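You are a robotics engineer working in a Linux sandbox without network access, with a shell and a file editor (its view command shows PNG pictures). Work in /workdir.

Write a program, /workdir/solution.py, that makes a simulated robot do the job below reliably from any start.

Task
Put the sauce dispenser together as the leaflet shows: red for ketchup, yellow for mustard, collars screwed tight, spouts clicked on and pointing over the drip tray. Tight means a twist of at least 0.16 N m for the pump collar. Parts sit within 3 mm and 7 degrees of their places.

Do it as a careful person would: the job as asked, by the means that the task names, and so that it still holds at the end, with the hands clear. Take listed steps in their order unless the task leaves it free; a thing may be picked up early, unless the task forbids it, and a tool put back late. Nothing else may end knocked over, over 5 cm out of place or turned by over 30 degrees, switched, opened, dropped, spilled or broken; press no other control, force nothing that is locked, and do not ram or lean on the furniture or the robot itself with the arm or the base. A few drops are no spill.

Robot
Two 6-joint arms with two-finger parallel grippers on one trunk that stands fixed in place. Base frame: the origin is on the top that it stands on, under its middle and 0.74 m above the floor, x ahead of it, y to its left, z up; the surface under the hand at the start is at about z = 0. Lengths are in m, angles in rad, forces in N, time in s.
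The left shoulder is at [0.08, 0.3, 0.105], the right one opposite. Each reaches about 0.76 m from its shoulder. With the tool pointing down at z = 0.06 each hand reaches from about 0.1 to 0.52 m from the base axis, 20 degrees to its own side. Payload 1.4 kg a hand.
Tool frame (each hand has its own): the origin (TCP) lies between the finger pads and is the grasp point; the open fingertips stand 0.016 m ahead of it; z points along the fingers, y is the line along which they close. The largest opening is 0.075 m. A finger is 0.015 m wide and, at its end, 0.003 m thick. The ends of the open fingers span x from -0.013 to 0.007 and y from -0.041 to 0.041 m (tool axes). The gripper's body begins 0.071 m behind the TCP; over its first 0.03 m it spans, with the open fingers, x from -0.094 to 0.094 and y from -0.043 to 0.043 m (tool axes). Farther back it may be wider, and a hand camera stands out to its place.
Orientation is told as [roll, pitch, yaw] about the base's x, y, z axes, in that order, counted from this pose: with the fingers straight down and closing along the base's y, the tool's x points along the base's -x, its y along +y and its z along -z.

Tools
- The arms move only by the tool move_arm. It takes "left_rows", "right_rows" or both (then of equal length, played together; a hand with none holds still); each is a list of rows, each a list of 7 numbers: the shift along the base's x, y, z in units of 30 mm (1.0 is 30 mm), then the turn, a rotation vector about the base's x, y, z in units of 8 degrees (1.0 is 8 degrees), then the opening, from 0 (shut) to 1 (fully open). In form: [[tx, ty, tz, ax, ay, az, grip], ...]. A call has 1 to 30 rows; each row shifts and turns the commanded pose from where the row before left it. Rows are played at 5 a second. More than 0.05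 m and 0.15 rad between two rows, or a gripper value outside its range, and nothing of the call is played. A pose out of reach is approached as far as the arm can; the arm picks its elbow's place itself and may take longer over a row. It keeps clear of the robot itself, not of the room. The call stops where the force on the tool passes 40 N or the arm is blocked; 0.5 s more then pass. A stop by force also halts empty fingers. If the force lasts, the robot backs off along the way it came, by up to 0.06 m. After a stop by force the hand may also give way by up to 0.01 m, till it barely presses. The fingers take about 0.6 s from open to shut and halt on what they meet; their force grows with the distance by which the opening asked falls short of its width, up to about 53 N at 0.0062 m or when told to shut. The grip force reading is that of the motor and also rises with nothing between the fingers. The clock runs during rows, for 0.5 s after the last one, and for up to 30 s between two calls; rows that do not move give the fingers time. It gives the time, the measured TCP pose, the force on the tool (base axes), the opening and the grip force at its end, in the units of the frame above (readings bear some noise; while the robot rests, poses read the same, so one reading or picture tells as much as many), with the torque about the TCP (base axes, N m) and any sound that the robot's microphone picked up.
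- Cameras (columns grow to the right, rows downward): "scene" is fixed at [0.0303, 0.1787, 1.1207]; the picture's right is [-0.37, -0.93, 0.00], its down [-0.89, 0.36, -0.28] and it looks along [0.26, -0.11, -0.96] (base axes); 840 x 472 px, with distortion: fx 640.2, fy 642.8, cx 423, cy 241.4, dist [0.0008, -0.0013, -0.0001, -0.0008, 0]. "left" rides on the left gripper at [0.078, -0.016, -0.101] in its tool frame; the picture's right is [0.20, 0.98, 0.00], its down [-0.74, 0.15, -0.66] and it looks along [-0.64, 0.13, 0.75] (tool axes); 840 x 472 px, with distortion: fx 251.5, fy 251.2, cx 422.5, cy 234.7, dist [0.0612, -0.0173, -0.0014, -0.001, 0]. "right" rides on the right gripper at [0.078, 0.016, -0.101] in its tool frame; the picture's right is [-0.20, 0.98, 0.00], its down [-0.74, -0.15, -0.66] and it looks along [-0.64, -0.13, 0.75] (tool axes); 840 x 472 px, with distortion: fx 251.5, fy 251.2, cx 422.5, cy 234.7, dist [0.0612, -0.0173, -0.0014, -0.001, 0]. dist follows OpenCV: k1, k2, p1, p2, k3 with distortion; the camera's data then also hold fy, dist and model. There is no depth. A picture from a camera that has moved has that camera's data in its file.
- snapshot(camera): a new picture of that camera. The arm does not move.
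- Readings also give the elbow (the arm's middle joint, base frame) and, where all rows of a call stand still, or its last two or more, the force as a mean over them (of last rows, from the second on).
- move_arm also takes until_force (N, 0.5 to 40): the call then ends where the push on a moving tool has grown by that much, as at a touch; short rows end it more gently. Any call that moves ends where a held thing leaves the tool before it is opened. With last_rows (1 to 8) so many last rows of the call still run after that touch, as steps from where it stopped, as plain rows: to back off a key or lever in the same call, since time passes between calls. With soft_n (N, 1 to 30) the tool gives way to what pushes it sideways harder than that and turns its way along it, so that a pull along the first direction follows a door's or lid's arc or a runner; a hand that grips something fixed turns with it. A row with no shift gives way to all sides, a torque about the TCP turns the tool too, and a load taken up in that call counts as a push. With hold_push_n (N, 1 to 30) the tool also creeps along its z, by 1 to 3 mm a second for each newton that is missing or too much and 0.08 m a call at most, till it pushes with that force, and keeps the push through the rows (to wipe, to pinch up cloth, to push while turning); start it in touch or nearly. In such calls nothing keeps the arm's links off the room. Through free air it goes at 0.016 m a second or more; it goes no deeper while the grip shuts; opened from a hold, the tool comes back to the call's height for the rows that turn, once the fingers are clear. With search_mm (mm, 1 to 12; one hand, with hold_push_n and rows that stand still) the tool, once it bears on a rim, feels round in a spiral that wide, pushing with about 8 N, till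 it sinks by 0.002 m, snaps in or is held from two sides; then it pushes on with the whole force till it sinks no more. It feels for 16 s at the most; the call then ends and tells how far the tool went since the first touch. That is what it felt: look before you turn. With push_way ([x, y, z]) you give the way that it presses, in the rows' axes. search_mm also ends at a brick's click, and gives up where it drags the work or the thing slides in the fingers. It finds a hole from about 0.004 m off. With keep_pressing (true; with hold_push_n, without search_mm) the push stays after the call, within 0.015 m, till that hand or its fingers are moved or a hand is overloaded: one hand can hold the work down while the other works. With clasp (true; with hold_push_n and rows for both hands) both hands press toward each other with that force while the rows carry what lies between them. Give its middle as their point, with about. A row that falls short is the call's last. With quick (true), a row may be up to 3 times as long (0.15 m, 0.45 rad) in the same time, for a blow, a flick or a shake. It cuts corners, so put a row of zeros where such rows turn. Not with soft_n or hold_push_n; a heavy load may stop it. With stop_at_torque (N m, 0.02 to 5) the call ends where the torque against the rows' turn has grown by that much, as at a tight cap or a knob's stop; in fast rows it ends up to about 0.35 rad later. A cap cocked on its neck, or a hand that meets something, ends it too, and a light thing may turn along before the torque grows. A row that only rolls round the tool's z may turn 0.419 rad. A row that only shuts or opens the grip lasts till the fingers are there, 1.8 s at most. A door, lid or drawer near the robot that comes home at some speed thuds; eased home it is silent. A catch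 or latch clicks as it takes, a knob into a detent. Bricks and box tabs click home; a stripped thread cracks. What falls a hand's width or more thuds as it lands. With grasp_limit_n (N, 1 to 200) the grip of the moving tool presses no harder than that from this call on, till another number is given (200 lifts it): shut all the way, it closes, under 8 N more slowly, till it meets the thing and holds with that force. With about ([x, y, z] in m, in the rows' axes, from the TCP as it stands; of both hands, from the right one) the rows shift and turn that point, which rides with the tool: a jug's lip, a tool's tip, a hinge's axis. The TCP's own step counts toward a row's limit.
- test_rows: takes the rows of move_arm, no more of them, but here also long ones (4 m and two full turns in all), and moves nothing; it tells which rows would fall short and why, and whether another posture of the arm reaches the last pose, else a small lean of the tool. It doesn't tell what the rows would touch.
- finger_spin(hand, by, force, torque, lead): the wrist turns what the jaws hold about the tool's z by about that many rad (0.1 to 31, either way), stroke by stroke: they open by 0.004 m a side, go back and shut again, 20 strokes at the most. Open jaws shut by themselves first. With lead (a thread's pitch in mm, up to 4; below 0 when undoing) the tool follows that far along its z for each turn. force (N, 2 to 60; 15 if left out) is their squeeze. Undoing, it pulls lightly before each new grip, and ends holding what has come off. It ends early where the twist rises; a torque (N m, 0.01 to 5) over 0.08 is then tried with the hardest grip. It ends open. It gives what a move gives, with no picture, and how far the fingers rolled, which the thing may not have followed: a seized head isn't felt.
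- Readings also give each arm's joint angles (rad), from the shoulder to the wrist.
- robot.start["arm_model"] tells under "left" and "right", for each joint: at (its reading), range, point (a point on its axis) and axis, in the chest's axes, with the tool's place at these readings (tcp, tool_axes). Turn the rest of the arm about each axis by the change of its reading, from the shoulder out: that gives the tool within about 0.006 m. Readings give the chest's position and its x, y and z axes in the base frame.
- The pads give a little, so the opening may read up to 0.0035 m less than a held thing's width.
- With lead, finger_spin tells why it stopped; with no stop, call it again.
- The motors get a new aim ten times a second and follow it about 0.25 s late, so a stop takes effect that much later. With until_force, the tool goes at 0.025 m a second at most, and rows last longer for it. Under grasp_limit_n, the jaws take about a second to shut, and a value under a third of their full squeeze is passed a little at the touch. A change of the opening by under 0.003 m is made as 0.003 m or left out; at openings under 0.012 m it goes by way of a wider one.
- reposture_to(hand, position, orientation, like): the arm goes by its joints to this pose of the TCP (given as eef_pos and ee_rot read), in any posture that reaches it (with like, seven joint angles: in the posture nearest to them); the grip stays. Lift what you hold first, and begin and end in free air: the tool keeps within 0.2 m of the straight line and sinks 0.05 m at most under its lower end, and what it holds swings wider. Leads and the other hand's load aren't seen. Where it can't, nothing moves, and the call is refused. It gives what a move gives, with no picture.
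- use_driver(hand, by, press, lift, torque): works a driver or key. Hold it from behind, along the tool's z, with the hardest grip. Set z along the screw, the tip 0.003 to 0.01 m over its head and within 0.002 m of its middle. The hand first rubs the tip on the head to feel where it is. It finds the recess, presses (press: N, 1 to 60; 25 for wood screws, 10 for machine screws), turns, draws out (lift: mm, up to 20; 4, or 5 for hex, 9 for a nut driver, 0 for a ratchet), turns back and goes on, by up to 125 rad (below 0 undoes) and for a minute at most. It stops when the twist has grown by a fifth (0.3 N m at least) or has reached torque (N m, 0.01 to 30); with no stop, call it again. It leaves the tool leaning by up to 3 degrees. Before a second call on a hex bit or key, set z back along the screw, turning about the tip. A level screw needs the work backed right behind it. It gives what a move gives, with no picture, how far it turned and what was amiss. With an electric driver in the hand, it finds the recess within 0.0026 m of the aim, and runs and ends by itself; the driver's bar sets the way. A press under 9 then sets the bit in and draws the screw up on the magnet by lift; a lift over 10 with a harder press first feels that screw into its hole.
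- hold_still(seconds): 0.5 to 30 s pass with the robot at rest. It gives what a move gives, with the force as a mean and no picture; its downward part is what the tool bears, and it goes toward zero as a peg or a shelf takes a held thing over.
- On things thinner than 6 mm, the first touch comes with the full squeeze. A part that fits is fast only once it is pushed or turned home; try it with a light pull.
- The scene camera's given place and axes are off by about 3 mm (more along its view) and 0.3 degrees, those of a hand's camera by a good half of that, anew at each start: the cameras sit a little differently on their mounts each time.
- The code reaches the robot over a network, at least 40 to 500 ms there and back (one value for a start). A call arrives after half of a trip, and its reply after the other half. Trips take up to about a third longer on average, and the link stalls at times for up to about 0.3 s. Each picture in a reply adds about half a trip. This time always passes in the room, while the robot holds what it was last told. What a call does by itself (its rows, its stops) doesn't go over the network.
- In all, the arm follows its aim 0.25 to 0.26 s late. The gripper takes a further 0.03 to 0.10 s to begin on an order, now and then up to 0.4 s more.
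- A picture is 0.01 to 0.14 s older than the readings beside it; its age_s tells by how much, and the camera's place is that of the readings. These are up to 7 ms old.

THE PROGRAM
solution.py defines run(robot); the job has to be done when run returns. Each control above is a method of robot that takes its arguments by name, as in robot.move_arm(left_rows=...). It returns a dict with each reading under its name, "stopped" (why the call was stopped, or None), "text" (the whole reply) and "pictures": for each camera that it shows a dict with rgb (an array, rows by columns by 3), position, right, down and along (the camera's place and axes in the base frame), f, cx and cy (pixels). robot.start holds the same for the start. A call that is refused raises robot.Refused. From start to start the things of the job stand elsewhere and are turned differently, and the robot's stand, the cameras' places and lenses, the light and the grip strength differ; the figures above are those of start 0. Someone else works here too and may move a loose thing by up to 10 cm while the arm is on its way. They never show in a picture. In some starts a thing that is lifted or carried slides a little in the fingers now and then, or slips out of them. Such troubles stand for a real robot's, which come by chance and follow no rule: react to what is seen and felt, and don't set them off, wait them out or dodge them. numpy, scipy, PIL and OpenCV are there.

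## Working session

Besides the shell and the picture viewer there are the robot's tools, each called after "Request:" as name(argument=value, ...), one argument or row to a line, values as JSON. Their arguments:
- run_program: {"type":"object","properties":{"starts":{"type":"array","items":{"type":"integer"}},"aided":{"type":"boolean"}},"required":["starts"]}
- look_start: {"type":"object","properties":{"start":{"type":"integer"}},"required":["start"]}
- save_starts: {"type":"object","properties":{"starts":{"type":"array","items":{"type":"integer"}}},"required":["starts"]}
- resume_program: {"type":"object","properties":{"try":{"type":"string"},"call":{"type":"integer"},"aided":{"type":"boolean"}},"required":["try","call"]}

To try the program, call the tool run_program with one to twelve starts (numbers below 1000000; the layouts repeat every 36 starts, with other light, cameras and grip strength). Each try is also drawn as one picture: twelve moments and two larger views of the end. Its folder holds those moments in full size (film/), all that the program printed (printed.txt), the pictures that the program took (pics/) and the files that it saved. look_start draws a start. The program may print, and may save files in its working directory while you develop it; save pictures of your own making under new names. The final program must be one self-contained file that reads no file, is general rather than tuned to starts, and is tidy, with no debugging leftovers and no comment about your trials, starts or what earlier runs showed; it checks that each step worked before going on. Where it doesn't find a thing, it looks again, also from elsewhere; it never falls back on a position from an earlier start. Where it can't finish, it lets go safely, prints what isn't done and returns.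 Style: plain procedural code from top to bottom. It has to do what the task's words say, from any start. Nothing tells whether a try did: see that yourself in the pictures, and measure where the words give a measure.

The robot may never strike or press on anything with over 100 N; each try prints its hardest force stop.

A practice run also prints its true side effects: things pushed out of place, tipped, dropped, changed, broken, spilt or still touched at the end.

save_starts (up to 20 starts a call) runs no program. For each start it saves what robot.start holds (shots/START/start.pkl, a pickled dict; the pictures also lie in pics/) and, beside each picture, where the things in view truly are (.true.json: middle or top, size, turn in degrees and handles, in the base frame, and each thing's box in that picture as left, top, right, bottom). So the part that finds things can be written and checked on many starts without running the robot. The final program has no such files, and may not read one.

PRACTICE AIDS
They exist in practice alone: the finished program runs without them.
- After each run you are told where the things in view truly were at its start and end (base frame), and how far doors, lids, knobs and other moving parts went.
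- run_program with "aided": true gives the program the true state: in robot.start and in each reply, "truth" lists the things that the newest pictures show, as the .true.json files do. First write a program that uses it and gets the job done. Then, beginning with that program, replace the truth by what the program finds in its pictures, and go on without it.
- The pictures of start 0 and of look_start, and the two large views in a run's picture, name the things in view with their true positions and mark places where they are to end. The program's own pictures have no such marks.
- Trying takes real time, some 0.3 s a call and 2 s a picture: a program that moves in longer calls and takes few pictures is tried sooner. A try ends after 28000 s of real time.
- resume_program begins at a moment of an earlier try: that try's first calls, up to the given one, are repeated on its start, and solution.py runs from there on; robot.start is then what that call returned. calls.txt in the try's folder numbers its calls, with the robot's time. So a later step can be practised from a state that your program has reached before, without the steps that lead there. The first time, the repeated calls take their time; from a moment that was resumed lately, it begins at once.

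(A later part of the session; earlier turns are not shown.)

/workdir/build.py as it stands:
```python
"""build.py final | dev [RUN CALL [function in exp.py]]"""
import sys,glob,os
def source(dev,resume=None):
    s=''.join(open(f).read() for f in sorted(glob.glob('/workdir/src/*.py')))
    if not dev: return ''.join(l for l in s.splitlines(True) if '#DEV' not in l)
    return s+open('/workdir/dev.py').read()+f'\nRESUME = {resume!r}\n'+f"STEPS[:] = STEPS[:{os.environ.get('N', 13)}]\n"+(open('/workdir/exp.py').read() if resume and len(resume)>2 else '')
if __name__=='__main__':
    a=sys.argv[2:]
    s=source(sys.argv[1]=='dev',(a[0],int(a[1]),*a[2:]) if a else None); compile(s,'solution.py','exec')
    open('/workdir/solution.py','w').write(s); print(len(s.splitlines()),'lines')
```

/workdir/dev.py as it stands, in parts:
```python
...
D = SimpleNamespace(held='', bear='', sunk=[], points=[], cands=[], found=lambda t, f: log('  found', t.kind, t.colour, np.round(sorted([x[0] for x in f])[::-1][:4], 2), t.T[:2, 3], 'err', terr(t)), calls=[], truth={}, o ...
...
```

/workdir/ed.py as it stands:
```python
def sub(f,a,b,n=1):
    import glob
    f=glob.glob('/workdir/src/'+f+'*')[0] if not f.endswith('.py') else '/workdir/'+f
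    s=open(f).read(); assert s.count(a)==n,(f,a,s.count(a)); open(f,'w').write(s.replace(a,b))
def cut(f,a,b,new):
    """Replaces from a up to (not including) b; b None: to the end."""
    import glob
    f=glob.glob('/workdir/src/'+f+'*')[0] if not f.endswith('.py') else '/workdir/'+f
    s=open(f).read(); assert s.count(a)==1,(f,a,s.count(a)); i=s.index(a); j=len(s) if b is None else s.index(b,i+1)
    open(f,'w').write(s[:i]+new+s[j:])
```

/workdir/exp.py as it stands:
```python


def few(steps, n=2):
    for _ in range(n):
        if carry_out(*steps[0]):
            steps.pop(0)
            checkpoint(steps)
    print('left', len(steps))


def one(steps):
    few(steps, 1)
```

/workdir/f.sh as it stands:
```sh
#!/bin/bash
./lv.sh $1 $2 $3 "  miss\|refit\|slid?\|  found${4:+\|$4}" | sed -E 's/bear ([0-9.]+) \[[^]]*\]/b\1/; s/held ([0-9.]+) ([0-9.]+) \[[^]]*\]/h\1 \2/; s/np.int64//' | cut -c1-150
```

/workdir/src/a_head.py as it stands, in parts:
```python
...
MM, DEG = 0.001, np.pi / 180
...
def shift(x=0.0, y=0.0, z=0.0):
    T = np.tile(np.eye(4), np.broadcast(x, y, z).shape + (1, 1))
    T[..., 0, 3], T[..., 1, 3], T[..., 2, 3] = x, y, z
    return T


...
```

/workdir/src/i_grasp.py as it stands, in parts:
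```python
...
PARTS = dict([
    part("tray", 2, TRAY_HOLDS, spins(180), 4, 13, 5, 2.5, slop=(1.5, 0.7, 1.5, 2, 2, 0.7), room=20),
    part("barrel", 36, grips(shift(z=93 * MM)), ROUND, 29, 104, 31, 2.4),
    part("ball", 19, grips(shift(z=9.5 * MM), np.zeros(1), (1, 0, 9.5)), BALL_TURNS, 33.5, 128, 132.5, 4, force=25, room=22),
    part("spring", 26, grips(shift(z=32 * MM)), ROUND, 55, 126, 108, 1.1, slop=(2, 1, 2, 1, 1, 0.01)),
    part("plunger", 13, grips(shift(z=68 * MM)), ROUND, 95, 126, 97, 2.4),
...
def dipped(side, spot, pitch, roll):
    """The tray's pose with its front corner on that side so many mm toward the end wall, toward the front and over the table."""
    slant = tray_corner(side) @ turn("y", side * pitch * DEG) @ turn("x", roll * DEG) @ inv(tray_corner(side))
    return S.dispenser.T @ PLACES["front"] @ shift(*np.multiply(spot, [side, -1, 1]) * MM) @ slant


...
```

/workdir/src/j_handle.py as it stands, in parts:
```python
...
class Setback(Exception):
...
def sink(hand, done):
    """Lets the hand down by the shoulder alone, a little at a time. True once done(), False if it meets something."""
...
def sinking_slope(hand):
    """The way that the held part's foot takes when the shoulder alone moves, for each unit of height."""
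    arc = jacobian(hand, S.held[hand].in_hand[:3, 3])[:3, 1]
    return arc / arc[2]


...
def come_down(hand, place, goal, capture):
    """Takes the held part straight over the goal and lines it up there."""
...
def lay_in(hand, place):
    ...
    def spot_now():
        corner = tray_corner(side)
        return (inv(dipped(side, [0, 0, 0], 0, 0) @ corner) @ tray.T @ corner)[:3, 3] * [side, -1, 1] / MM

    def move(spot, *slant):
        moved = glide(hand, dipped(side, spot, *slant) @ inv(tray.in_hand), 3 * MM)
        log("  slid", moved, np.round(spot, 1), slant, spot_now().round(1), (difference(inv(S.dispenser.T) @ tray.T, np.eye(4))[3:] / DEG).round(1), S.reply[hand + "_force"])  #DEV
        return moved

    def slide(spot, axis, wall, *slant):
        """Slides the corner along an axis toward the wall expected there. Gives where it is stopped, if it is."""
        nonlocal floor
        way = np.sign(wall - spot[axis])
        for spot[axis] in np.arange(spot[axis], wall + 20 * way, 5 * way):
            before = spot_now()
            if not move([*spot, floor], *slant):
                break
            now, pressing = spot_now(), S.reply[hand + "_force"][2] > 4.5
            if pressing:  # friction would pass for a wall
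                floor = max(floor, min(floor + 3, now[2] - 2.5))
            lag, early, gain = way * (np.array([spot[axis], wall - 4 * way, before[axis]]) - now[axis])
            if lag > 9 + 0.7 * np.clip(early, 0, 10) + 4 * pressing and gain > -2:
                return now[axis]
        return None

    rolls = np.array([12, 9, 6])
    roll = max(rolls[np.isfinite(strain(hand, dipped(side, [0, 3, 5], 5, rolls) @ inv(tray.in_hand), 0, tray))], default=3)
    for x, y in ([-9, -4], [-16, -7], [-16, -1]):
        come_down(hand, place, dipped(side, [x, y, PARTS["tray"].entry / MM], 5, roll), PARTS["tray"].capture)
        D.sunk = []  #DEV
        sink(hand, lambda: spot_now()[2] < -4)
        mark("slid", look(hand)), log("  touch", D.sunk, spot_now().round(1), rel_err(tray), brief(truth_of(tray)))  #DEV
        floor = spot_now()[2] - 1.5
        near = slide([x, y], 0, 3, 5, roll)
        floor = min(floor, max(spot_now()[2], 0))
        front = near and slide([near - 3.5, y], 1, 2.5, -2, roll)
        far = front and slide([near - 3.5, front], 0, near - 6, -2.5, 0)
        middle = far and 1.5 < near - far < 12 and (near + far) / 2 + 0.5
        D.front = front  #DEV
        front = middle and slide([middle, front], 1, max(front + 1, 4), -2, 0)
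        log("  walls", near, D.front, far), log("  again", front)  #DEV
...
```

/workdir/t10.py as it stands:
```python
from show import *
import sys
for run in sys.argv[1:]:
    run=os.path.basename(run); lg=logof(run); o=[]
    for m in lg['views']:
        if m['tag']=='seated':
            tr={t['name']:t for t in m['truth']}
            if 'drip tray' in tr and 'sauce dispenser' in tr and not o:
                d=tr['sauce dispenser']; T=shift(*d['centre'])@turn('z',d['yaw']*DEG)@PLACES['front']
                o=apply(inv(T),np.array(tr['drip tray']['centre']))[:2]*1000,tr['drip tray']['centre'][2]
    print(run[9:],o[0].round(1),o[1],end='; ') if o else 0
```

```bash
cd /workdir && python3 t10.py runs/048_*; echo; for r in runs/048_*; do echo $r $(grep -E "walls|again|SETB" $r/dbg.txt | sed -E 's/\[[^]]*\]//; s/(\.[0-9])[0-9]+/\1/g' | tr '\n' ' '); done
```

```text
103 [ 1.1 -0.3] 0.015; 104 [ 0.2 -0.7] 0.015; 105 [-0.7 -1.3] 0.015; 107 [ 1.1 -1.4] 0.015; 108 [ 2.6 -1.3] 0.015; 110 [-0.2 -0.3] 0.015; 111 [-2.1 -1.3] 0.015; 112 [ 1.8 -1.3] 0.015; 96 [-0.  -1.1] 0.015; 
runs/048_start103 walls 2.9 2.4 -2.2 again 2.5
runs/048_start104 walls 3.6 1.5 -1.8 again 1.6
runs/048_start105 walls 2.6 2.3 -3.9 again 3.2
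runs/048_start107 walls 1.1 3.3 -2.9 again 3.8
runs/048_start108 SETBACK the tray slipped out of the fingers walls 1.3 4.6 -4.5 again 3.4
runs/048_start110 walls 3.5 None None again None walls None None None again None walls None None None again None SETBACK the tray won't go into its recess walls None None None again None walls None None None again None walls None None None again None SETBACK the tray won't go into its recess walls 3.6 4.0 -2.5 again 4.1
runs/048_start111 SETBACK the tray has been moved walls -0.0 None None again None walls -0.4 None None again None walls -0.0 None None again None SETBACK the tray won't go into its recess walls 2.0 2.2 -3.2 again 3.1
runs/048_start112 walls 4.6 3.7 -2.0 again 4.2
runs/048_start96 walls 2.4 3.5 -1.4 again 3.7
```

```bash
cd /workdir && for r in 110 111; do echo == $r; grep -E " slid [TF]|touch|walls|SETB|PICK|lifted|lined" runs/048_start$r/dbg.txt | sed 's/np.int64//' | cut -c1-230 | head -36; done
```

```text
== 110
[71 144s] PICK tray left 6.33 tilt 3 3 at [0.323 0.67 ] to [0.219 0.336 0.005] 
[86 180s]   lifted 2.0 held 0.34 0.60 [-0.189 -0.577 -0.668  0.872  0.733 -0.133] err [-5.4  1.9  0.4  0.2]
[110 210s]   lined 4 13 0.9 bear 0.78 [-1.418  1.538  0.007  0.205  0.123  0.135] held 0.90 0.90 [0.008 0.007 0.024 0.024 0.015 0.033] rel (array([ 0.4, -0.2, -2.2]), 7)
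[122 222s]   touch [49.1, 46.7, 43.7, 42.0, 40.2, 38.8, 36.9, 35.5, 35.4, 35.2] [-4.4  5.6  6. ] (array([-0.7, -0.9, -2.3]), 2) ('drip tray', [0.219, 0.339, 0.022], 87.0, 2, [0.01, 0.035])
[123 225s]   slid True [-9.  -4.   4.5] (5, 3) [-8.8 -2.5  4.4] [ 2.9  5.1 -0.1] [-1.1, -1.4, -0.7]
[124 227s]   slid True [-4.  -4.   4.5] (5, 3) [-4.2 -2.7  4.6] [ 3.2  5.1 -0.3] [-1.6, 0.9, -0.6]
[125 228s]   slid True [ 1.  -4.   4.5] (5, 3) [ 0.4 -4.   4.9] [ 3.2  4.9 -0.5] [0.4, 1.8, 0.1]
[126 230s]   slid True [ 6.  -4.   4.5] (5, 3) [ 3.1 -3.8  3.3] [ 3.5  5.8 -0.3] [-0.1, 2.8, -0.3]
[127 231s]   slid True [11.  -4.   4.5] (5, 3) [ 3.5 -4.3  1.8] [3.2 6.5 0.2] [1.1, 3.9, -0.7]
[128 233s]   slid True [16.  -4.   4.5] (5, 3) [ 3.5 -4.5  1.7] [3.6 8.1 0.1] [-1.9, 4.9, 2.6]
[129 236s]   slid True [ 0.  -4.   1.7] (-2, 3) [ 0.2 -3.8  2.3] [ 3.6 -1.7  0.2] [-2.1, -3.3, 6.2]
[130 238s]   slid True [0.  1.  1.7] (-2, 3) [-0.5 -3.6  3.6] [ 4.2 -1.7 -0.1] [-1.2, -4.4, 4.9]
[131 240s]   slid True [0.  6.  1.7] (-2, 3) [-0.5  1.4  2.8] [ 4.3 -1.5  0.2] [-0.2, -2.9, 0.9]
[132 242s]   slid True [ 0.  11.   1.7] (-2, 3) [-0.4  2.7  4.3] [ 5.2 -1.9  0.1] [0.8, -0.6, 1.2]
[133 243s]   slid False [ 0.  16.   1.7] (-2, 3) [-0.8  3.5  4.6] [ 5.7 -1.9  0.2] [3.2, -0.1, 0.4]
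[133 243s]   walls 3.5103306797041185 None None
[140 249s]   lined 1 1 1.0 bear 0.75 [-1.324  1.467  0.078  0.32   0.153  0.005] held 0.74 0.95 [-0.134 -0.006 -0.253 -0.698  0.484  0.293] rel (array([ 0.6,  1.2, -3.2]), 6)
[151 260s]   touch [47.5, 44.8, 43.4, 41.5, 39.5, 37.6, 36.7, 36.6, 36.3] [-11.3   1.    8.5] (array([-0.7,  0.8, -3.8]), 1) ('drip tray', [0.222, 0.345, 0.023], 88.0, 1, [0.011, 0.035])
[152 263s]   slid True [-16.  -7.   7.] (5, 3) [-16.   -6.5   6.9] [ 3.   5.  -0.4] [-0.7, 0.2, -0.7]
[153 265s]   slid True [-11.  -7.   7.] (5, 3) [-10.3  -6.4   7.1] [ 3.4  5.2 -0.6] [-0.3, 0.8, -0.5]
[154 266s]   slid True [-6. -7.  7.] (5, 3) [-5.8 -7.6  8.2] [ 3.4  5.2 -0.4] [-1.6, 0.8, -0.3]
[155 268s]   slid True [-1. -7.  7.] (5, 3) [ 0.  -6.1  6.7] [ 3.5  5.1 -0.6] [-0.7, 1.7, 0.2]
[156 269s]   slid True [ 4. -7.  7.] (5, 3) [ 4.6 -7.6  7.2] [ 3.2  4.9 -0.3] [-0.6, 0.4, -1.8]
[157 271s]   slid True [ 9. -7.  7.] (5, 3) [ 9.2 -6.9  8.1] [ 3.5  4.9 -0.5] [-0.2, 1.6, -1.0]
[158 272s]   slid True [14. -7.  7.] (5, 3) [14.2 -6.5  6.3] [ 2.9  4.9 -0.4] [0.7, 0.7, -0.6]
[159 274s]   slid True [19. -7.  7.] (5, 3) [19.1 -7.4  8.4] [ 3.5  5.1 -0.5] [-0.9, 1.2, -0.1]
[159 274s]   walls None None None
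[167 282s]   lined 1 3 0.8 bear 0.68 [-1.352  2.228 -0.215  0.271  0.018  0.192] held 0.84 0.84 [ 0.008  0.005 -0.099 -0.128  0.105  0.043] rel (array([ 0. ,  0.4, -3.1]), 7)
[180 295s]   touch [49.0, 45.9, 43.3, 40.5, 38.1, 37.0, 36.6, 36.5, 35.8, 35.8, 35.7] [-11.1   7.8   7.8] (array([-0.6,  0.5, -3.4]), 0) ('drip tray', [0.216, 0.345, 0.022], 88.0, 0, [0.011, 0.034])
[181 298s]   slid True [-16.   -1.    6.3] (5, 3) [-15.6  -0.1   7.4] [ 3.2  5.2 -0.2] [-0.9, -0.6, 0.8]
[182 300s]   slid True [-11.   -1.    6.3] (5, 3) [-10.5  -0.2   6.9] [ 2.9  5.  -0.5] [1.7, 1.4, -0.1]
[183 301s]   slid True [-6.  -1.   6.3] (5, 3) [-7.1 -1.4  7.2] [ 3.6  5.3 -0.3] [0.5, -1.1, -0.6]
[184 303s]   slid True [-1.  -1.   6.3] (5, 3) [-0.   1.7  5.7] [ 2.7  4.9 -0.4] [1.6, 0.9, -1.1]
[185 305s]   slid True [ 4.  -1.   6.3] (5, 3) [ 2.2 -1.5  7.9] [ 3.9  5.4 -0.4] [-0.9, 1.5, 0.1]
[186 306s]   slid True [ 9.  -1.   6.3] (5, 3) [ 8.6 -1.7  7.3] [ 3.2  4.8 -0.3] [0.8, 0.4, 0.6]
[187 308s]   slid True [14.  -1.   6.3] (5, 3) [13.9 -0.4  6.8] [ 3.8  5.2 -0.4] [-1.2, 0.6, 1.8]
== 111
[71 149s] PICK tray left 7.09 tilt 39 39 at [0.696 0.244] to [0.28 0.24 0.  ] 
[78 176s] SETBACK the tray has been moved
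[99 209s] PICK tray left 8.32 tilt 39 39 at [0.694 0.246] to [0.16 0.16 0.  ] 
[114 231s]   lifted 1.9 held 0.51 0.85 [ 0.35  -0.309  0.941 -1.651 -1.123 -0.055] err [ 1.3 -2.9  2.1 -0.3]
[128 256s] PICK tray left 2.35 tilt 15 15 at [0.161 0.16 ] to [0.506 0.153 0.005] 
[142 276s]   lifted 2.1 held 0.44 0.59 [-0.433  0.375 -0.615 -0.6    0.742  0.223] err [-4.  -0.9  1.4  0.5]
[152 294s]   lined 2 2 0.4 bear 0.74 [-1.289 -2.82  -2.064 -0.496  0.4    0.141] held 0.78 0.83 [ 0.016  0.064  0.451  0.222 -0.686 -0.195] rel (array([ 0.7, -0.6,  0.4]), 12)
[160 302s]   touch [52.0, 44.8, 44.5, 36.6, 36.4, 34.5] [-6.3 -6.3  3.1] (array([ 0.6, -1.4,  0.5]), 13) ('drip tray', [0.506, 0.146, 0.025], -47.0, 13, [0.007, 0.044])
[161 304s]   slid True [-9.  -4.   1.6] (5, (12)) [-7.2 -6.   0.3] [12.5  4.3 -0.4] [6.4, -0.6, 3.7]
[162 305s]   slid True [-4.  -4.   1.6] (5, (12)) [-6.7 -5.8  0.4] [11.9  4.9 -0.5] [6.2, -1.9, 1.9]
[163 307s]   slid True [ 1.  -4.   1.6] (5, (12)) [-6.3 -5.4  0.4] [11.9  6.  -0.5] [2.5, -0.1, 1.5]
[164 309s]   slid True [ 6.  -4.   1.6] (5, (12)) [-0.6 -5.3  0.5] [12.   5.6 -0.5] [2.7, -1.1, 1.2]
[165 311s]   slid True [11.  -4.   1.6] (5, (12)) [-0.1 -5.4  0.5] [11.4  6.5 -0.5] [-0.2, -1.5, -0.7]
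[166 314s]   slid True [-3.6 -4.   0.5] (-2, (12)) [-4.5 -2.5  8. ] [11.8 -0.6 -0.1] [-1.6, 0.8, 1.5]
[167 316s]   slid True [-3.6  1.   0.5] (-2, (12)) [-4.  -1.2  9.2] [12.1 -1.   0. ] [-4.4, 1.9, 0.2]
[168 318s]   slid True [-3.6  6.   0.5] (-2, (12)) [-4.4  1.5 10.7] [12.3 -1.4 -0.1] [-9.4, 1.2, -1.4]
[169 320s]   slid True [-3.6 11.   0.5] (-2, (12)) [-4.9  2.7 12. ] [12.6 -1.7 -0.1] [-4.6, -1.4, 0.8]
[169 320s]   slid False [-3.6 16.   0.5] (-2, (12)) [-4.9  2.7 12. ] [12.6 -1.7 -0.1] [-4.6, -1.4, 0.8]
[169 320s]   walls -0.09690138886027377 None None
[177 327s]   lined 2 3 0.7 bear 0.83 [-0.85  -1.902 -1.247 -0.214  0.177  0.087] held 0.71 0.77 [-0.135  0.128  0.505 -0.27   0.136 -0.142] rel (array([ 0.4, -2.2, -0.8]), 14)
[186 336s]   touch [51.5, 44.9, 44.7, 43.2, 34.9, 34.8, 34.6] [-12.7  -9.6   3.7] (array([ 0.2, -1. , -0.9]), 15) ('drip tray', [0.509, 0.139, 0.027], -47.0, 15, [0.009, 0.045])
[187 338s]   slid True [-16.   -7.    2.2] (5, (12)) [-15.4  -9.   -0.8] [12.8  4.6 -0.5] [5.7, -1.9, 0.8]
[188 340s]   slid True [-11.   -7.    2.2] (5, (12)) [-13.5  -8.8  -0.8] [12.2  5.3 -0.5] [0.8, -0.1, 0.1]
[189 341s]   slid True [-6.  -7.   2.2] (5, (12)) [-8.9 -9.  -0.8] [12.4  5.1 -0.2] [2.3, -0.5, -0.1]
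[190 343s]   slid True [-1.  -7.   2.2] (5, (12)) [-6.4 -8.  -0.7] [12.1  5.3 -0.2] [6.0, -1.4, 1.0]
[191 345s]   slid True [ 4.  -7.   2.2] (5, (12)) [-1.4 -8.5 -0.8] [12.   5.4 -0.3] [3.4, -0.2, 1.9]
[192 347s]   slid True [ 9.  -7.   2.2] (5, (12)) [-0.5 -8.6 -0.6] [11.7  6.  -0.3] [2.7, -1.4, 0.1]
[193 349s]   slid True [-4. -7.  0.] (-2, (12)) [-5.3 -4.4  7.7] [11.5 -0.5  0.1] [-2.6, 1.1, 1.1]
[194 351s]   slid True [-4. -2.  0.] (-2, (12)) [-5.6 -2.3  9.9] [11.8 -1.1  0.3] [-8.1, 2.4, -1.5]
[195 353s]   slid True [-4.  3.  0.] (-2, (12)) [-6.2  1.7 10. ] [11.8 -1.  -0.2] [-8.9, 1.9, -0.4]
[195 353s]   slid False [-4.  8.  0.] (-2, (12)) [-6.2  1.7 10. ] [11.8 -1.  -0.2] [-8.9, 1.9, -0.4]
[195 353s]   walls -0.4592897425269721 None None
[230 390s]   lined 6 24 1.5 bear 0.70 [-1.11  -3.133 -1.101 -0.364  0.187  0.02 ] held 0.79 0.79 [-0.057  0.076  0.237  0.084 -0.166  0.013] rel (array([ 0.2, -0.6, -0.8]), 14)
[237 397s]   touch [44.3, 38.0, 33.6, 33.4, 33.1] [-14.1  -2.3   2. ] (array([ 0.8, -2.1, -1.2]), 15) ('drip tray', [0.514, 0.144, 0.026], -47.0, 15, [0.007, 0.045])
[238 399s]   slid True [-16.   -1.    0.5] (5, (12)) [-14.5  -3.4  -0.3] [12.8  4.4 -0.4] [1.8, -0.4, 2.0]
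[239 400s]   slid True [-11.   -1.    0.5] (5, (12)) [-13.5  -2.   -0.6] [12.4  5.1 -0.3] [4.6, -0.4, 1.5]
```

```bash
cd /workdir && cat > e.py <<'E'
from ed import *
sub('j_','''            before = spot_now()
            if not move([*spot, floor], *slant):
                break
            now, pressing''','''            before, moved = spot_now(), move([*spot, floor], *slant)
            now, pressing''')
sub('j_','''            if lag > 9 + 0.7 * np.clip(early, 0, 10) + 4 * pressing and gain > -2:
                return now[axis]
''','''            if lag > 9 + 0.7 * np.clip(early, 0, 10) + 4 * pressing + 2 * (not moved) and gain > -2:
                return now[axis]
            if not moved:
                break
''')
sub('j_','''        come_down(hand, place, dipped(side, [x, y, PARTS["tray"].entry / MM], 5, roll), PARTS["tray"].capture)
        D.sunk = []  #DEV
        sink(hand, lambda: spot_now()[2] < -4)
''','''        come_down(hand, place, shift(*sinking_slope(hand) * 4 * MM) @ dipped(side, [x, y, 9], 5, roll), PARTS["tray"].capture)
        D.sunk = []  #DEV
        sink(hand, lambda: spot_now()[2] < -4)
        if spot_now()[:2].max() > 0 and move([x, y, spot_now()[2]], 5, roll):  # the corner may have come down on the ledge
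            sink(hand, lambda: spot_now()[2] < -2)
''')
sub('j_','floor = spot_now()[2] - 1.5','floor = min(spot_now()[2] - 1.5, 5)')
E
python3 e.py && N=1 python3 build.py dev
```

```text
2738 lines
```

Request:
run_program(
  starts=[110,111,113,114,115,116,117,118,119],
  aided=true,
)

```text
start 110: the program ran to its end; ended at 274 s after 155 calls; force stops 0; side effects: none; picture: runs/049_start110/film.png
truly, at the start (base frame, m): sauce dispenser middle [0.273, 0.333, 0.052], turned -92.0 degrees; drip tray middle [0.326, 0.67, 0.011], turned 89.0 degrees; pump barrel middle [0.428, 0.368, 0.049], turned 97.0 degrees; valve ball middle [0.385, -0.064, 0.01], turned 117.0 degrees; pump spring middle [0.29, 0.519, 0.02], turned -116.0 degrees; pump barrel middle [0.47, -0.003, 0.049], turned -79.0 degrees; valve ball middle [0.28, 0.135, 0.01], turned -170.0 degrees; pump spring middle [0.402, 0.237, 0.02], turned 176.0 degrees; pump plunger middle [0.371, 0.514, 0.04], turned -26.0 degrees; pump collar middle [0.025, 0.561, 0.02], turned 24.0 degrees; pump spout middle [0.091, 0.704, 0.015], turned -69.0 degrees; pump collar middle [0.313, -0.066, 0.02], turned 34.0 degrees; pump spout middle [0.073, 0.146, 0.015], turned -114.0 degrees; leaflet middle [0.623, 0.328, 0.133], turned -90.0 degrees; yellow mustard refill middle [0.63, -0.3, 0.13], turned -85.0 degrees; ball rest middle [0.38, 0.04, 0.007], turned -90.0 degrees
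truly, at the end (base frame, m): sauce dispenser middle [0.273, 0.333, 0.052], turned -92.0 degrees; drip tray middle [0.222, 0.333, 0.015], turned 87.0 degrees; pump barrel middle [0.428, 0.368, 0.049], turned 97.0 degrees; valve ball middle [0.385, -0.064, 0.01], turned 117.0 degrees; pump spring middle [0.29, 0.519, 0.02], turned -116.0 degrees; pump spring middle [0.402, 0.237, 0.02], turned 176.0 degrees; pump plunger middle [0.371, 0.514, 0.04], turned -26.0 degrees; pump collar middle [0.025, 0.561, 0.02], turned 24.0 degrees; pump spout middle [0.091, 0.704, 0.015], turned -69.0 degrees; pump collar middle [0.313, -0.066, 0.02], turned 34.0 degrees; pump spout middle [0.073, 0.146, 0.015], turned -114.0 degrees
The dispenser is put together.

start 111: the program ran to its end; ended at 306 s after 161 calls; force stops 0; side effects: none; picture: runs/049_start111/film.png
truly, at the start (base frame, m): sauce dispenser middle [0.468, 0.114, 0.052], turned 135.0 degrees; drip tray middle [0.696, 0.244, 0.011], turned -137.0 degrees; pump barrel middle [0.61, 0.36, 0.049], turned 60.0 degrees; valve ball middle [0.276, -0.041, 0.01], turned 154.0 degrees; pump spring middle [0.376, 0.408, 0.02], turned 8.0 degrees; pump plunger middle [0.583, -0.019, 0.04], turned 33.0 degrees; pump barrel middle [0.242, 0.033, 0.049], turned 67.0 degrees; valve ball middle [0.441, -0.086, 0.01], turned -147.0 degrees; pump spring middle [0.367, 0.293, 0.02], turned -178.0 degrees; pump plunger middle [0.781, 0.179, 0.04], turned 106.0 degrees; pump collar middle [0.719, 0.394, 0.02], turned -127.0 degrees; pump spout middle [0.527, 0.309, 0.015], turned 69.0 degrees; pump collar middle [0.172, -0.11, 0.02], turned 6.0 degrees; pump spout middle [0.306, -0.327, 0.015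], turned -79.0 degrees; ball rest middle [0.297, -0.17, 0.007], turned -135.0 degrees; yellow mustard refill middle [0.233, -0.587, 0.13], turned -130.0 degrees
truly, at the end (base frame, m): sauce dispenser middle [0.468, 0.114, 0.052], turned 134.0 degrees; drip tray middle [0.508, 0.15, 0.015], turned -46.0 degrees; pump barrel middle [0.61, 0.36, 0.049], turned 60.0 degrees; valve ball middle [0.276, -0.041, 0.01], turned 154.0 degrees; pump spring middle [0.376, 0.408, 0.02], turned 8.0 degrees; pump plunger middle [0.583, -0.019, 0.04], turned 33.0 degrees; pump barrel middle [0.242, 0.033, 0.049], turned 67.0 degrees; valve ball middle [0.441, -0.086, 0.01], turned -147.0 degrees; pump spring middle [0.367, 0.293, 0.02], turned -178.0 degrees; pump plunger middle [0.781, 0.179, 0.04], turned 106.0 degrees; pump collar middle [0.719, 0.394, 0.02], turned -127.0 degrees; pump spout middle [0.527, 0.309, 0.015], turned 69.0 degrees; pump collar middle [0.172, -0.11, 0.02], turned 6.0 degrees; pump spout middle [0.306, -0.327, 0.015], turned -79.0 degrees; yellow mustard refill middle [0.233, -0.587, 0.13], turned -130.0 degrees; ball rest middle [0.297, -0.17, 0.007], turned -135.0 degrees
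The dispenser is put together.

start 113: the program ran to its end; ended at 275 s after 125 calls; force stops 0; side effects: none; picture: runs/049_start113/film.png
truly, at the start (base frame, m): sauce dispenser middle [0.375, 0.015, 0.052], turned -89.0 degrees; drip tray middle [0.485, 0.363, 0.011], turned -168.0 degrees; pump barrel middle [0.249, 0.229, 0.049], turned -66.0 degrees; valve ball middle [0.475, -0.147, 0.01], turned -148.0 degrees; pump spring middle [0.481, 0.272, 0.02], turned -44.0 degrees; pump plunger middle [0.267, -0.263, 0.04], turned 170.0 degrees; pump barrel middle [0.38, -0.176, 0.049], turned 31.0 degrees; valve ball middle [0.527, 0.049, 0.01], turned -119.0 degrees; pump spring middle [0.252, -0.039, 0.02], turned -98.0 degrees; pump plunger middle [0.172, 0.153, 0.04], turned -47.0 degrees; pump collar middle [0.424, 0.198, 0.02], turned -176.0 degrees; pump spout middle [0.519, 0.131, 0.015], turned 2.0 degrees; pump collar middle [0.277, -0.397, 0.02], turned -173.0 degrees; pump spout middle [0.523, -0.033, 0.015], turned 0.0 degrees; ball rest middle [0.48, -0.26, 0.007], turned -90.0 degrees; leaflet middle [0.686, 0.05, 0.133], turned -86.0 degrees
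truly, at the end (base frame, m): sauce dispenser middle [0.375, 0.015, 0.052], turned -89.0 degrees; drip tray middle [0.323, 0.013, 0.015], turned 92.0 degrees; pump barrel middle [0.249, 0.229, 0.049], turned -66.0 degrees; valve ball middle [0.475, -0.147, 0.01], turned -148.0 degrees; pump spring middle [0.481, 0.272, 0.02], turned -44.0 degrees; pump plunger middle [0.267, -0.263, 0.04], turned 170.0 degrees; pump barrel middle [0.38, -0.176, 0.049], turned 31.0 degrees; valve ball middle [0.527, 0.049, 0.01], turned -119.0 degrees; pump spring middle [0.252, -0.039, 0.02], turned -98.0 degrees; pump plunger middle [0.172, 0.153, 0.04], turned -47.0 degrees; pump collar middle [0.424, 0.198, 0.02], turned -176.0 degrees; pump spout middle [0.519, 0.131, 0.015], turned 2.0 degrees; pump collar middle [0.277, -0.397, 0.02], turned -173.0 degrees; pump spout middle [0.523, -0.033, 0.015], turned 0.0 degrees
The dispenser is put together.

start 114: the program ran to its end; ended at 265 s after 126 calls; force stops 0; side effects: none; picture: runs/049_start114/film.png
truly, at the start (base frame, m): sauce dispenser middle [0.246, 0.048, 0.052], turned -173.0 degrees; drip tray middle [0.407, 0.357, 0.011], turned -90.0 degrees; pump barrel middle [0.289, 0.331, 0.049], turned 150.0 degrees; valve ball middle [0.476, -0.208, 0.01], turned -18.0 degrees; pump spring middle [0.5, 0.231, 0.02], turned -82.0 degrees; pump plunger middle [0.521, -0.065, 0.04], turned -33.0 degrees; pump barrel middle [0.444, 0.125, 0.049], turned -75.0 degrees; valve ball middle [0.488, -0.163, 0.01], turned -6.0 degrees; pump spring middle [0.195, -0.115, 0.02], turned 40.0 degrees; pump plunger middle [0.146, 0.209, 0.04], turned -164.0 degrees; pump spout middle [0.287, 0.248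, 0.015], turned -99.0 degrees; pump collar middle [0.344, -0.093, 0.02], turned -175.0 degrees; pump spout middle [0.313, -0.322, 0.015], turned -44.0 degrees; ball rest middle [0.43, -0.21, 0.007], turned -90.0 degrees; leaflet middle [0.659, 0.154, 0.133], turned -92.0 degrees; yellow mustard refill middle [0.68, -0.55, 0.13], turned -85.0 degrees
truly, at the end (base frame, m): sauce dispenser middle [0.246, 0.048, 0.052], turned -173.0 degrees; drip tray middle [0.24, 0.1, 0.015], turned -173.0 degrees; pump barrel middle [0.289, 0.331, 0.049], turned 150.0 degrees; valve ball middle [0.476, -0.208, 0.01], turned -18.0 degrees; pump spring middle [0.5, 0.231, 0.02], turned -82.0 degrees; pump plunger middle [0.521, -0.065, 0.04], turned -33.0 degrees; pump barrel middle [0.444, 0.125, 0.049], turned -75.0 degrees; valve ball middle [0.488, -0.163, 0.01], turned -6.0 degrees; pump spring middle [0.195, -0.115, 0.02], turned 40.0 degrees; pump plunger middle [0.146, 0.209, 0.04], turned -164.0 degrees; pump collar middle [0.196, 0.44, 0.02], turned -6.0 degrees; pump spout middle [0.287, 0.248, 0.015], turned -99.0 degrees; pump collar middle [0.344, -0.093, 0.02], turned -175.0 degrees; pump spout middle [0.313, -0.322, 0.015], turned -44.0 degrees
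The dispenser is put together.

start 115: the program ran to its end; ended at 348 s after 188 calls; force stops 0; side effects: none; picture: runs/049_start115/film.png
truly, at the start (base frame, m): sauce dispenser middle [0.333, 0.298, 0.052], turned 9.0 degrees; drip tray middle [0.779, 0.31, 0.011], turned -37.0 degrees; pump barrel middle [0.614, 0.352, 0.049], turned -150.0 degrees; valve ball middle [0.272, -0.183, 0.01], turned -46.0 degrees; pump spring middle [0.46, 0.172, 0.02], turned -87.0 degrees; pump plunger middle [0.554, 0.076, 0.04], turned -136.0 degrees; pump barrel middle [0.232, -0.246, 0.049], turned -28.0 degrees; valve ball middle [0.438, -0.054, 0.01], turned -57.0 degrees; pump spring middle [0.267, 0.066, 0.02], turned -13.0 degrees; pump plunger middle [0.559, 0.191, 0.04], turned 92.0 degrees; pump collar middle [0.631, 0.502, 0.02], turned 103.0 degrees; pump spout middle [0.437, 0.512, 0.015], turned -148.0 degrees; pump collar middle [0.469, 0.017, 0.02], turned 129.0 degrees; pump spout middle [0.149, -0.038, 0.015], turned -39.0 degrees; ball rest middle [0.297, -0.099, 0.007], turned -135.0 degrees; yellow mustard refill middle [0.233, -0.516, 0.13], turned -130.0 degrees
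truly, at the end (base frame, m): sauce dispenser middle [0.333, 0.298, 0.052], turned 9.0 degrees; drip tray middle [0.343, 0.246, 0.015], turned -171.0 degrees; pump barrel middle [0.362, 0.123, 0.049], turned 174.0 degrees; valve ball middle [0.272, -0.183, 0.01], turned -46.0 degrees; pump spring middle [0.46, 0.172, 0.02], turned -87.0 degrees; pump plunger middle [0.554, 0.076, 0.04], turned -136.0 degrees; pump barrel middle [0.232, -0.246, 0.049], turned -28.0 degrees; valve ball middle [0.438, -0.054, 0.01], turned -57.0 degrees; pump spring middle [0.267, 0.066, 0.02], turned -13.0 degrees; pump plunger middle [0.559, 0.191, 0.04], turned 92.0 degrees; pump collar middle [0.631, 0.502, 0.02], turned 103.0 degrees; pump spout middle [0.437, 0.512, 0.015], turned -148.0 degrees; pump collar middle [0.469, 0.017, 0.02], turned 129.0 degrees; pump spout middle [0.149, -0.038, 0.015], turned -39.0 degrees; yellow mustard refill middle [0.233, -0.516, 0.13], turned -130.0 degrees
The dispenser is put together.

start 116: the program ran to its end; ended at 279 s after 152 calls; force stops 0; side effects: none; picture: runs/049_start116/film.png
truly, at the start (base frame, m): sauce dispenser middle [0.288, 0.055, 0.052], turned 176.0 degrees; drip tray middle [0.59, 0.48, 0.011], turned -167.0 degrees; pump barrel middle [0.524, 0.17, 0.049], turned 18.0 degrees; valve ball middle [0.319, -0.265, 0.01], turned 60.0 degrees; pump spring middle [0.331, 0.403, 0.02], turned -91.0 degrees; pump plunger middle [0.561, -0.066, 0.04], turned -101.0 degrees; pump barrel middle [0.388, -0.242, 0.049], turned -22.0 degrees; valve ball middle [0.483, -0.279, 0.01], turned -173.0 degrees; pump spring middle [0.201, -0.08, 0.02], turned -140.0 degrees; pump plunger middle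 [0.469, 0.228, 0.04], turned 178.0 degrees; pump collar middle [0.246, 0.393, 0.02], turned -24.0 degrees; pump spout middle [0.166, 0.222, 0.015], turned 6.0 degrees; pump collar middle [0.384, -0.136, 0.02], turned -5.0 degrees; pump spout middle [0.489, 0.019, 0.015], turned 53.0 degrees; ball rest middle [0.48, -0.16, 0.007], turned -90.0 degrees; leaflet middle [0.703, 0.171, 0.133], turned -90.0 degrees
truly, at the end (base frame, m): sauce dispenser middle [0.288, 0.055, 0.052], turned 176.0 degrees; drip tray middle [0.292, 0.106, 0.015], turned 176.0 degrees; pump barrel middle [0.524, 0.17, 0.049], turned 18.0 degrees; valve ball middle [0.319, -0.265, 0.01], turned 60.0 degrees; pump spring middle [0.331, 0.403, 0.02], turned -91.0 degrees; pump plunger middle [0.561, -0.066, 0.04], turned -101.0 degrees; pump barrel middle [0.388, -0.242, 0.049], turned -22.0 degrees; valve ball middle [0.483, -0.279, 0.01], turned -173.0 degrees; pump spring middle [0.201, -0.08, 0.02], turned -140.0 degrees; pump plunger middle [0.469, 0.228, 0.04], turned 178.0 degrees; pump collar middle [0.246, 0.393, 0.02], turned -24.0 degrees; pump spout middle [0.166, 0.222, 0.015], turned 6.0 degrees; pump collar middle [0.384, -0.136, 0.02], turned -5.0 degrees; pump spout middle [0.489, 0.019, 0.015], turned 53.0 degrees
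Setback: the tray is no longer where it was
The dispenser is put together.

start 117: the program ran to its end; ended at 258 s after 130 calls; force stops 0; side effects: none; picture: runs/049_start117/film.png
truly, at the start (base frame, m): sauce dispenser middle [0.344, 0.056, 0.052], turned 14.0 degrees; drip tray middle [0.566, 0.318, 0.011], turned -75.0 degrees; pump barrel middle [0.15, 0.141, 0.049], turned -152.0 degrees; valve ball middle [0.33, -0.265, 0.01], turned 40.0 degrees; pump spring middle [0.36, 0.223, 0.02], turned 6.0 degrees; pump plunger middle [0.45, -0.177, 0.04], turned -121.0 degrees; pump barrel middle [0.526, 0.085, 0.049], turned -111.0 degrees; valve ball middle [0.263, -0.237, 0.01], turned -92.0 degrees; pump spring middle [0.504, 0.019, 0.02], turned -3.0 degrees; pump plunger middle [0.266, 0.311, 0.04], turned 129.0 degrees; pump collar middle [0.441, 0.283, 0.02], turned 165.0 degrees; pump spout middle [0.274, 0.416, 0.015], turned -173.0 degrees; pump collar middle [0.531, -0.103, 0.02], turned 55.0 degrees; pump spout middle [0.281, -0.155, 0.015], turned 27.0 degrees; ball rest middle [0.48, -0.26, 0.007], turned -90.0 degrees; leaflet middle [0.699, -0.022, 0.133], turned -88.0 degrees
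truly, at the end (base frame, m): sauce dispenser middle [0.344, 0.056, 0.052], turned 14.0 degrees; drip tray middle [0.358, 0.004, 0.015], turned 14.0 degrees; pump barrel middle [0.15, 0.141, 0.049], turned -152.0 degrees; valve ball middle [0.33, -0.265, 0.01], turned 40.0 degrees; pump spring middle [0.36, 0.223, 0.02], turned 6.0 degrees; pump plunger middle [0.45, -0.177, 0.04], turned -121.0 degrees; pump barrel middle [0.526, 0.085, 0.049], turned -111.0 degrees; valve ball middle [0.263, -0.237, 0.01], turned -92.0 degrees; pump spring middle [0.504, 0.019, 0.02], turned -3.0 degrees; pump plunger middle [0.266, 0.311, 0.04], turned 129.0 degrees; pump collar middle [0.441, 0.283, 0.02], turned 165.0 degrees; pump spout middle [0.274, 0.416, 0.015], turned -173.0 degrees; pump collar middle [0.531, -0.103, 0.02], turned 55.0 degrees; pump spout middle [0.281, -0.155, 0.015], turned 27.0 degrees
The dispenser is put together.

start 118: the program ran to its end; ended at 227 s after 121 calls; force stops 0; side effects: none; picture: runs/049_start118/film.png
truly, at the start (base frame, m): sauce dispenser middle [0.303, 0.05, 0.052], turned -178.0 degrees; drip tray middle [0.519, 0.19, 0.011], turned -96.0 degrees; pump barrel middle [0.48, 0.028, 0.049], turned 20.0 degrees; valve ball middle [0.527, -0.142, 0.01], turned -170.0 degrees; pump spring middle [0.336, 0.281, 0.02], turned -175.0 degrees; pump plunger middle [0.548, -0.263, 0.04], turned 65.0 degrees; pump barrel middle [0.465, -0.131, 0.049], turned -110.0 degrees; valve ball middle [0.236, -0.185, 0.01], turned -29.0 degrees; pump spring middle [0.559, -0.069, 0.02], turned -20.0 degrees; pump plunger middle [0.36, 0.333, 0.04], turned 44.0 degrees; pump collar middle [0.533, 0.435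, 0.02], turned 53.0 degrees; pump spout middle [0.236, 0.228, 0.015], turned 165.0 degrees; pump collar middle [0.367, -0.253, 0.02], turned -113.0 degrees; pump spout middle [0.406, -0.452, 0.015], turned 106.0 degrees; ball rest middle [0.48, -0.26, 0.007], turned -90.0 degrees; leaflet middle [0.702, 0.061, 0.133], turned -89.0 degrees
truly, at the end (base frame, m): sauce dispenser middle [0.303, 0.05, 0.052], turned -178.0 degrees; drip tray middle [0.303, 0.103, 0.015], turned -178.0 degrees; pump barrel middle [0.48, 0.028, 0.049], turned 20.0 degrees; valve ball middle [0.527, -0.142, 0.01], turned -170.0 degrees; pump spring middle [0.336, 0.281, 0.02], turned -175.0 degrees; pump plunger middle [0.548, -0.263, 0.04], turned 65.0 degrees; pump barrel middle [0.465, -0.131, 0.049], turned -110.0 degrees; valve ball middle [0.236, -0.185, 0.01], turned -29.0 degrees; pump spring middle [0.559, -0.069, 0.02], turned -20.0 degrees; pump plunger middle [0.36, 0.333, 0.04], turned 44.0 degrees; pump collar middle [0.533, 0.435, 0.02], turned 53.0 degrees; pump spout middle [0.236, 0.228, 0.015], turned 165.0 degrees; pump collar middle [0.367, -0.253, 0.02], turned -113.0 degrees; pump spout middle [0.406, -0.452, 0.015], turned 106.0 degrees
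The dispenser is put together.

start 119: the program ran to its end; ended at 244 s after 138 calls; force stops 0; side effects: none; picture: runs/049_start119/film.png
truly, at the start (base frame, m): sauce dispenser middle [0.236, 0.123, 0.052], turned -77.0 degrees; drip tray middle [0.461, 0.403, 0.011], turned -44.0 degrees; pump barrel middle [0.376, 0.561, 0.049], turned 171.0 degrees; valve ball middle [0.365, -0.091, 0.01], turned 157.0 degrees; pump spring middle [0.433, 0.096, 0.02], turned -88.0 degrees; pump plunger middle [0.38, 0.004, 0.04], turned -81.0 degrees; pump barrel middle [0.422, 0.248, 0.049], turned -114.0 degrees; valve ball middle [0.525, -0.123, 0.01], turned -25.0 degrees; pump spring middle [0.461, 0.014, 0.02], turned -135.0 degrees; pump plunger middle [0.547, 0.242, 0.04], turned 130.0 degrees; pump spout middle [0.507, 0.113, 0.015], turned 18.0 degrees; pump collar middle [0.528, -0.275, 0.02], turned 18.0 degrees; pump spout middle [0.328, -0.169, 0.015], turned -94.0 degrees; ball rest middle [0.48, -0.16, 0.007], turned -90.0 degrees; leaflet middle [0.71, 0.168, 0.133], turned -87.0 degrees; yellow mustard refill middle [0.73, -0.5, 0.13], turned -85.0 degrees
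truly, at the end (base frame, m): sauce dispenser middle [0.236, 0.123, 0.052], turned -77.0 degrees; drip tray middle [0.185, 0.111, 0.015], turned -77.0 degrees; pump barrel middle [0.376, 0.561, 0.049], turned 171.0 degrees; valve ball middle [0.365, -0.091, 0.01], turned 157.0 degrees; pump spring middle [0.433, 0.096, 0.02], turned -88.0 degrees; pump plunger middle [0.38, 0.004, 0.04], turned -81.0 degrees; pump barrel middle [0.422, 0.248, 0.049], turned -114.0 degrees; valve ball middle [0.525, -0.123, 0.01], turned -25.0 degrees; pump spring middle [0.461, 0.014, 0.02], turned -135.0 degrees; pump plunger middle [0.547, 0.242, 0.04], turned 130.0 degrees; pump collar middle [0.21, 0.348, 0.02], turned 76.0 degrees; pump spout middle [0.507, 0.113, 0.015], turned 18.0 degrees; pump collar middle [0.528, -0.275, 0.02], turned 18.0 degrees; pump spout middle [0.328, -0.169, 0.015], turned -94.0 degrees
The dispenser is put together.
```

```bash
cd /workdir && python3 t10.py runs/049_*; echo; for r in runs/049_*; do echo $r $(grep -E "walls|again|SETB" $r/dbg.txt | sed -E 's/\[[^]]*\]//; s/(\.[0-9])[0-9]+/\1/g' | tr '\n' ' '); done
```

```text
110 [1.8 0.7] 0.015; 111 [-1.9 -2.1] 0.015; 113 [ 1.1 -0.3] 0.015; 114 [-0.4 -0.6] 0.015; 115 [ 1.7 -1.2] 0.015; 116 [-0.4  0.5] 0.015; 117 [ 1.  -2.1] 0.015; 118 [-1.8 -1.3] 0.015; 119 [ 0.2 -0.7] 0.015; 
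runs/049_start110 walls 2.9 1.7 -1.5 again 2.2
runs/049_start111 walls -0.1 -0.3 -5.3 again 1.4
runs/049_start113 walls 3.0 1.2 -1.9 again 3.4
runs/049_start114 walls 3.0 3.3 -2.0 again 4.3
runs/049_start115 walls -1.4 3.2 -7.7 again 3.5
runs/049_start116 SETBACK the tray is no longer where it was walls 1.3 1.1 -2.7 again 1.4
runs/049_start117 walls 3.7 1.5 -3.3 again 3.0
runs/049_start118 walls 1.9 1.6 -2.1 again 3.3
runs/049_start119 walls 2.9 3.7 -1.0 again 4.6
```

```bash
cd /workdir && cp -r src old/src_049 && python3 build.py dev && cat st.sh
```

```text
2738 lines
#!/bin/bash
# st.sh RUNPREFIX : one line per start
for d in runs/$1_*; do
  echo "$(basename $d) $(tail -n1 $d/dbg.txt | cut -c1-40) done $(grep -c DONE $d/dbg.txt) | $(grep 'SETBACK\|Error' $d/dbg.txt | sed -E 's/^\[([0-9]+) [0-9]+s\] SETBACK (the )?/\1 /' | cut -c1-42 | head -${2:-8} | tr '\n' ';')"
done
```

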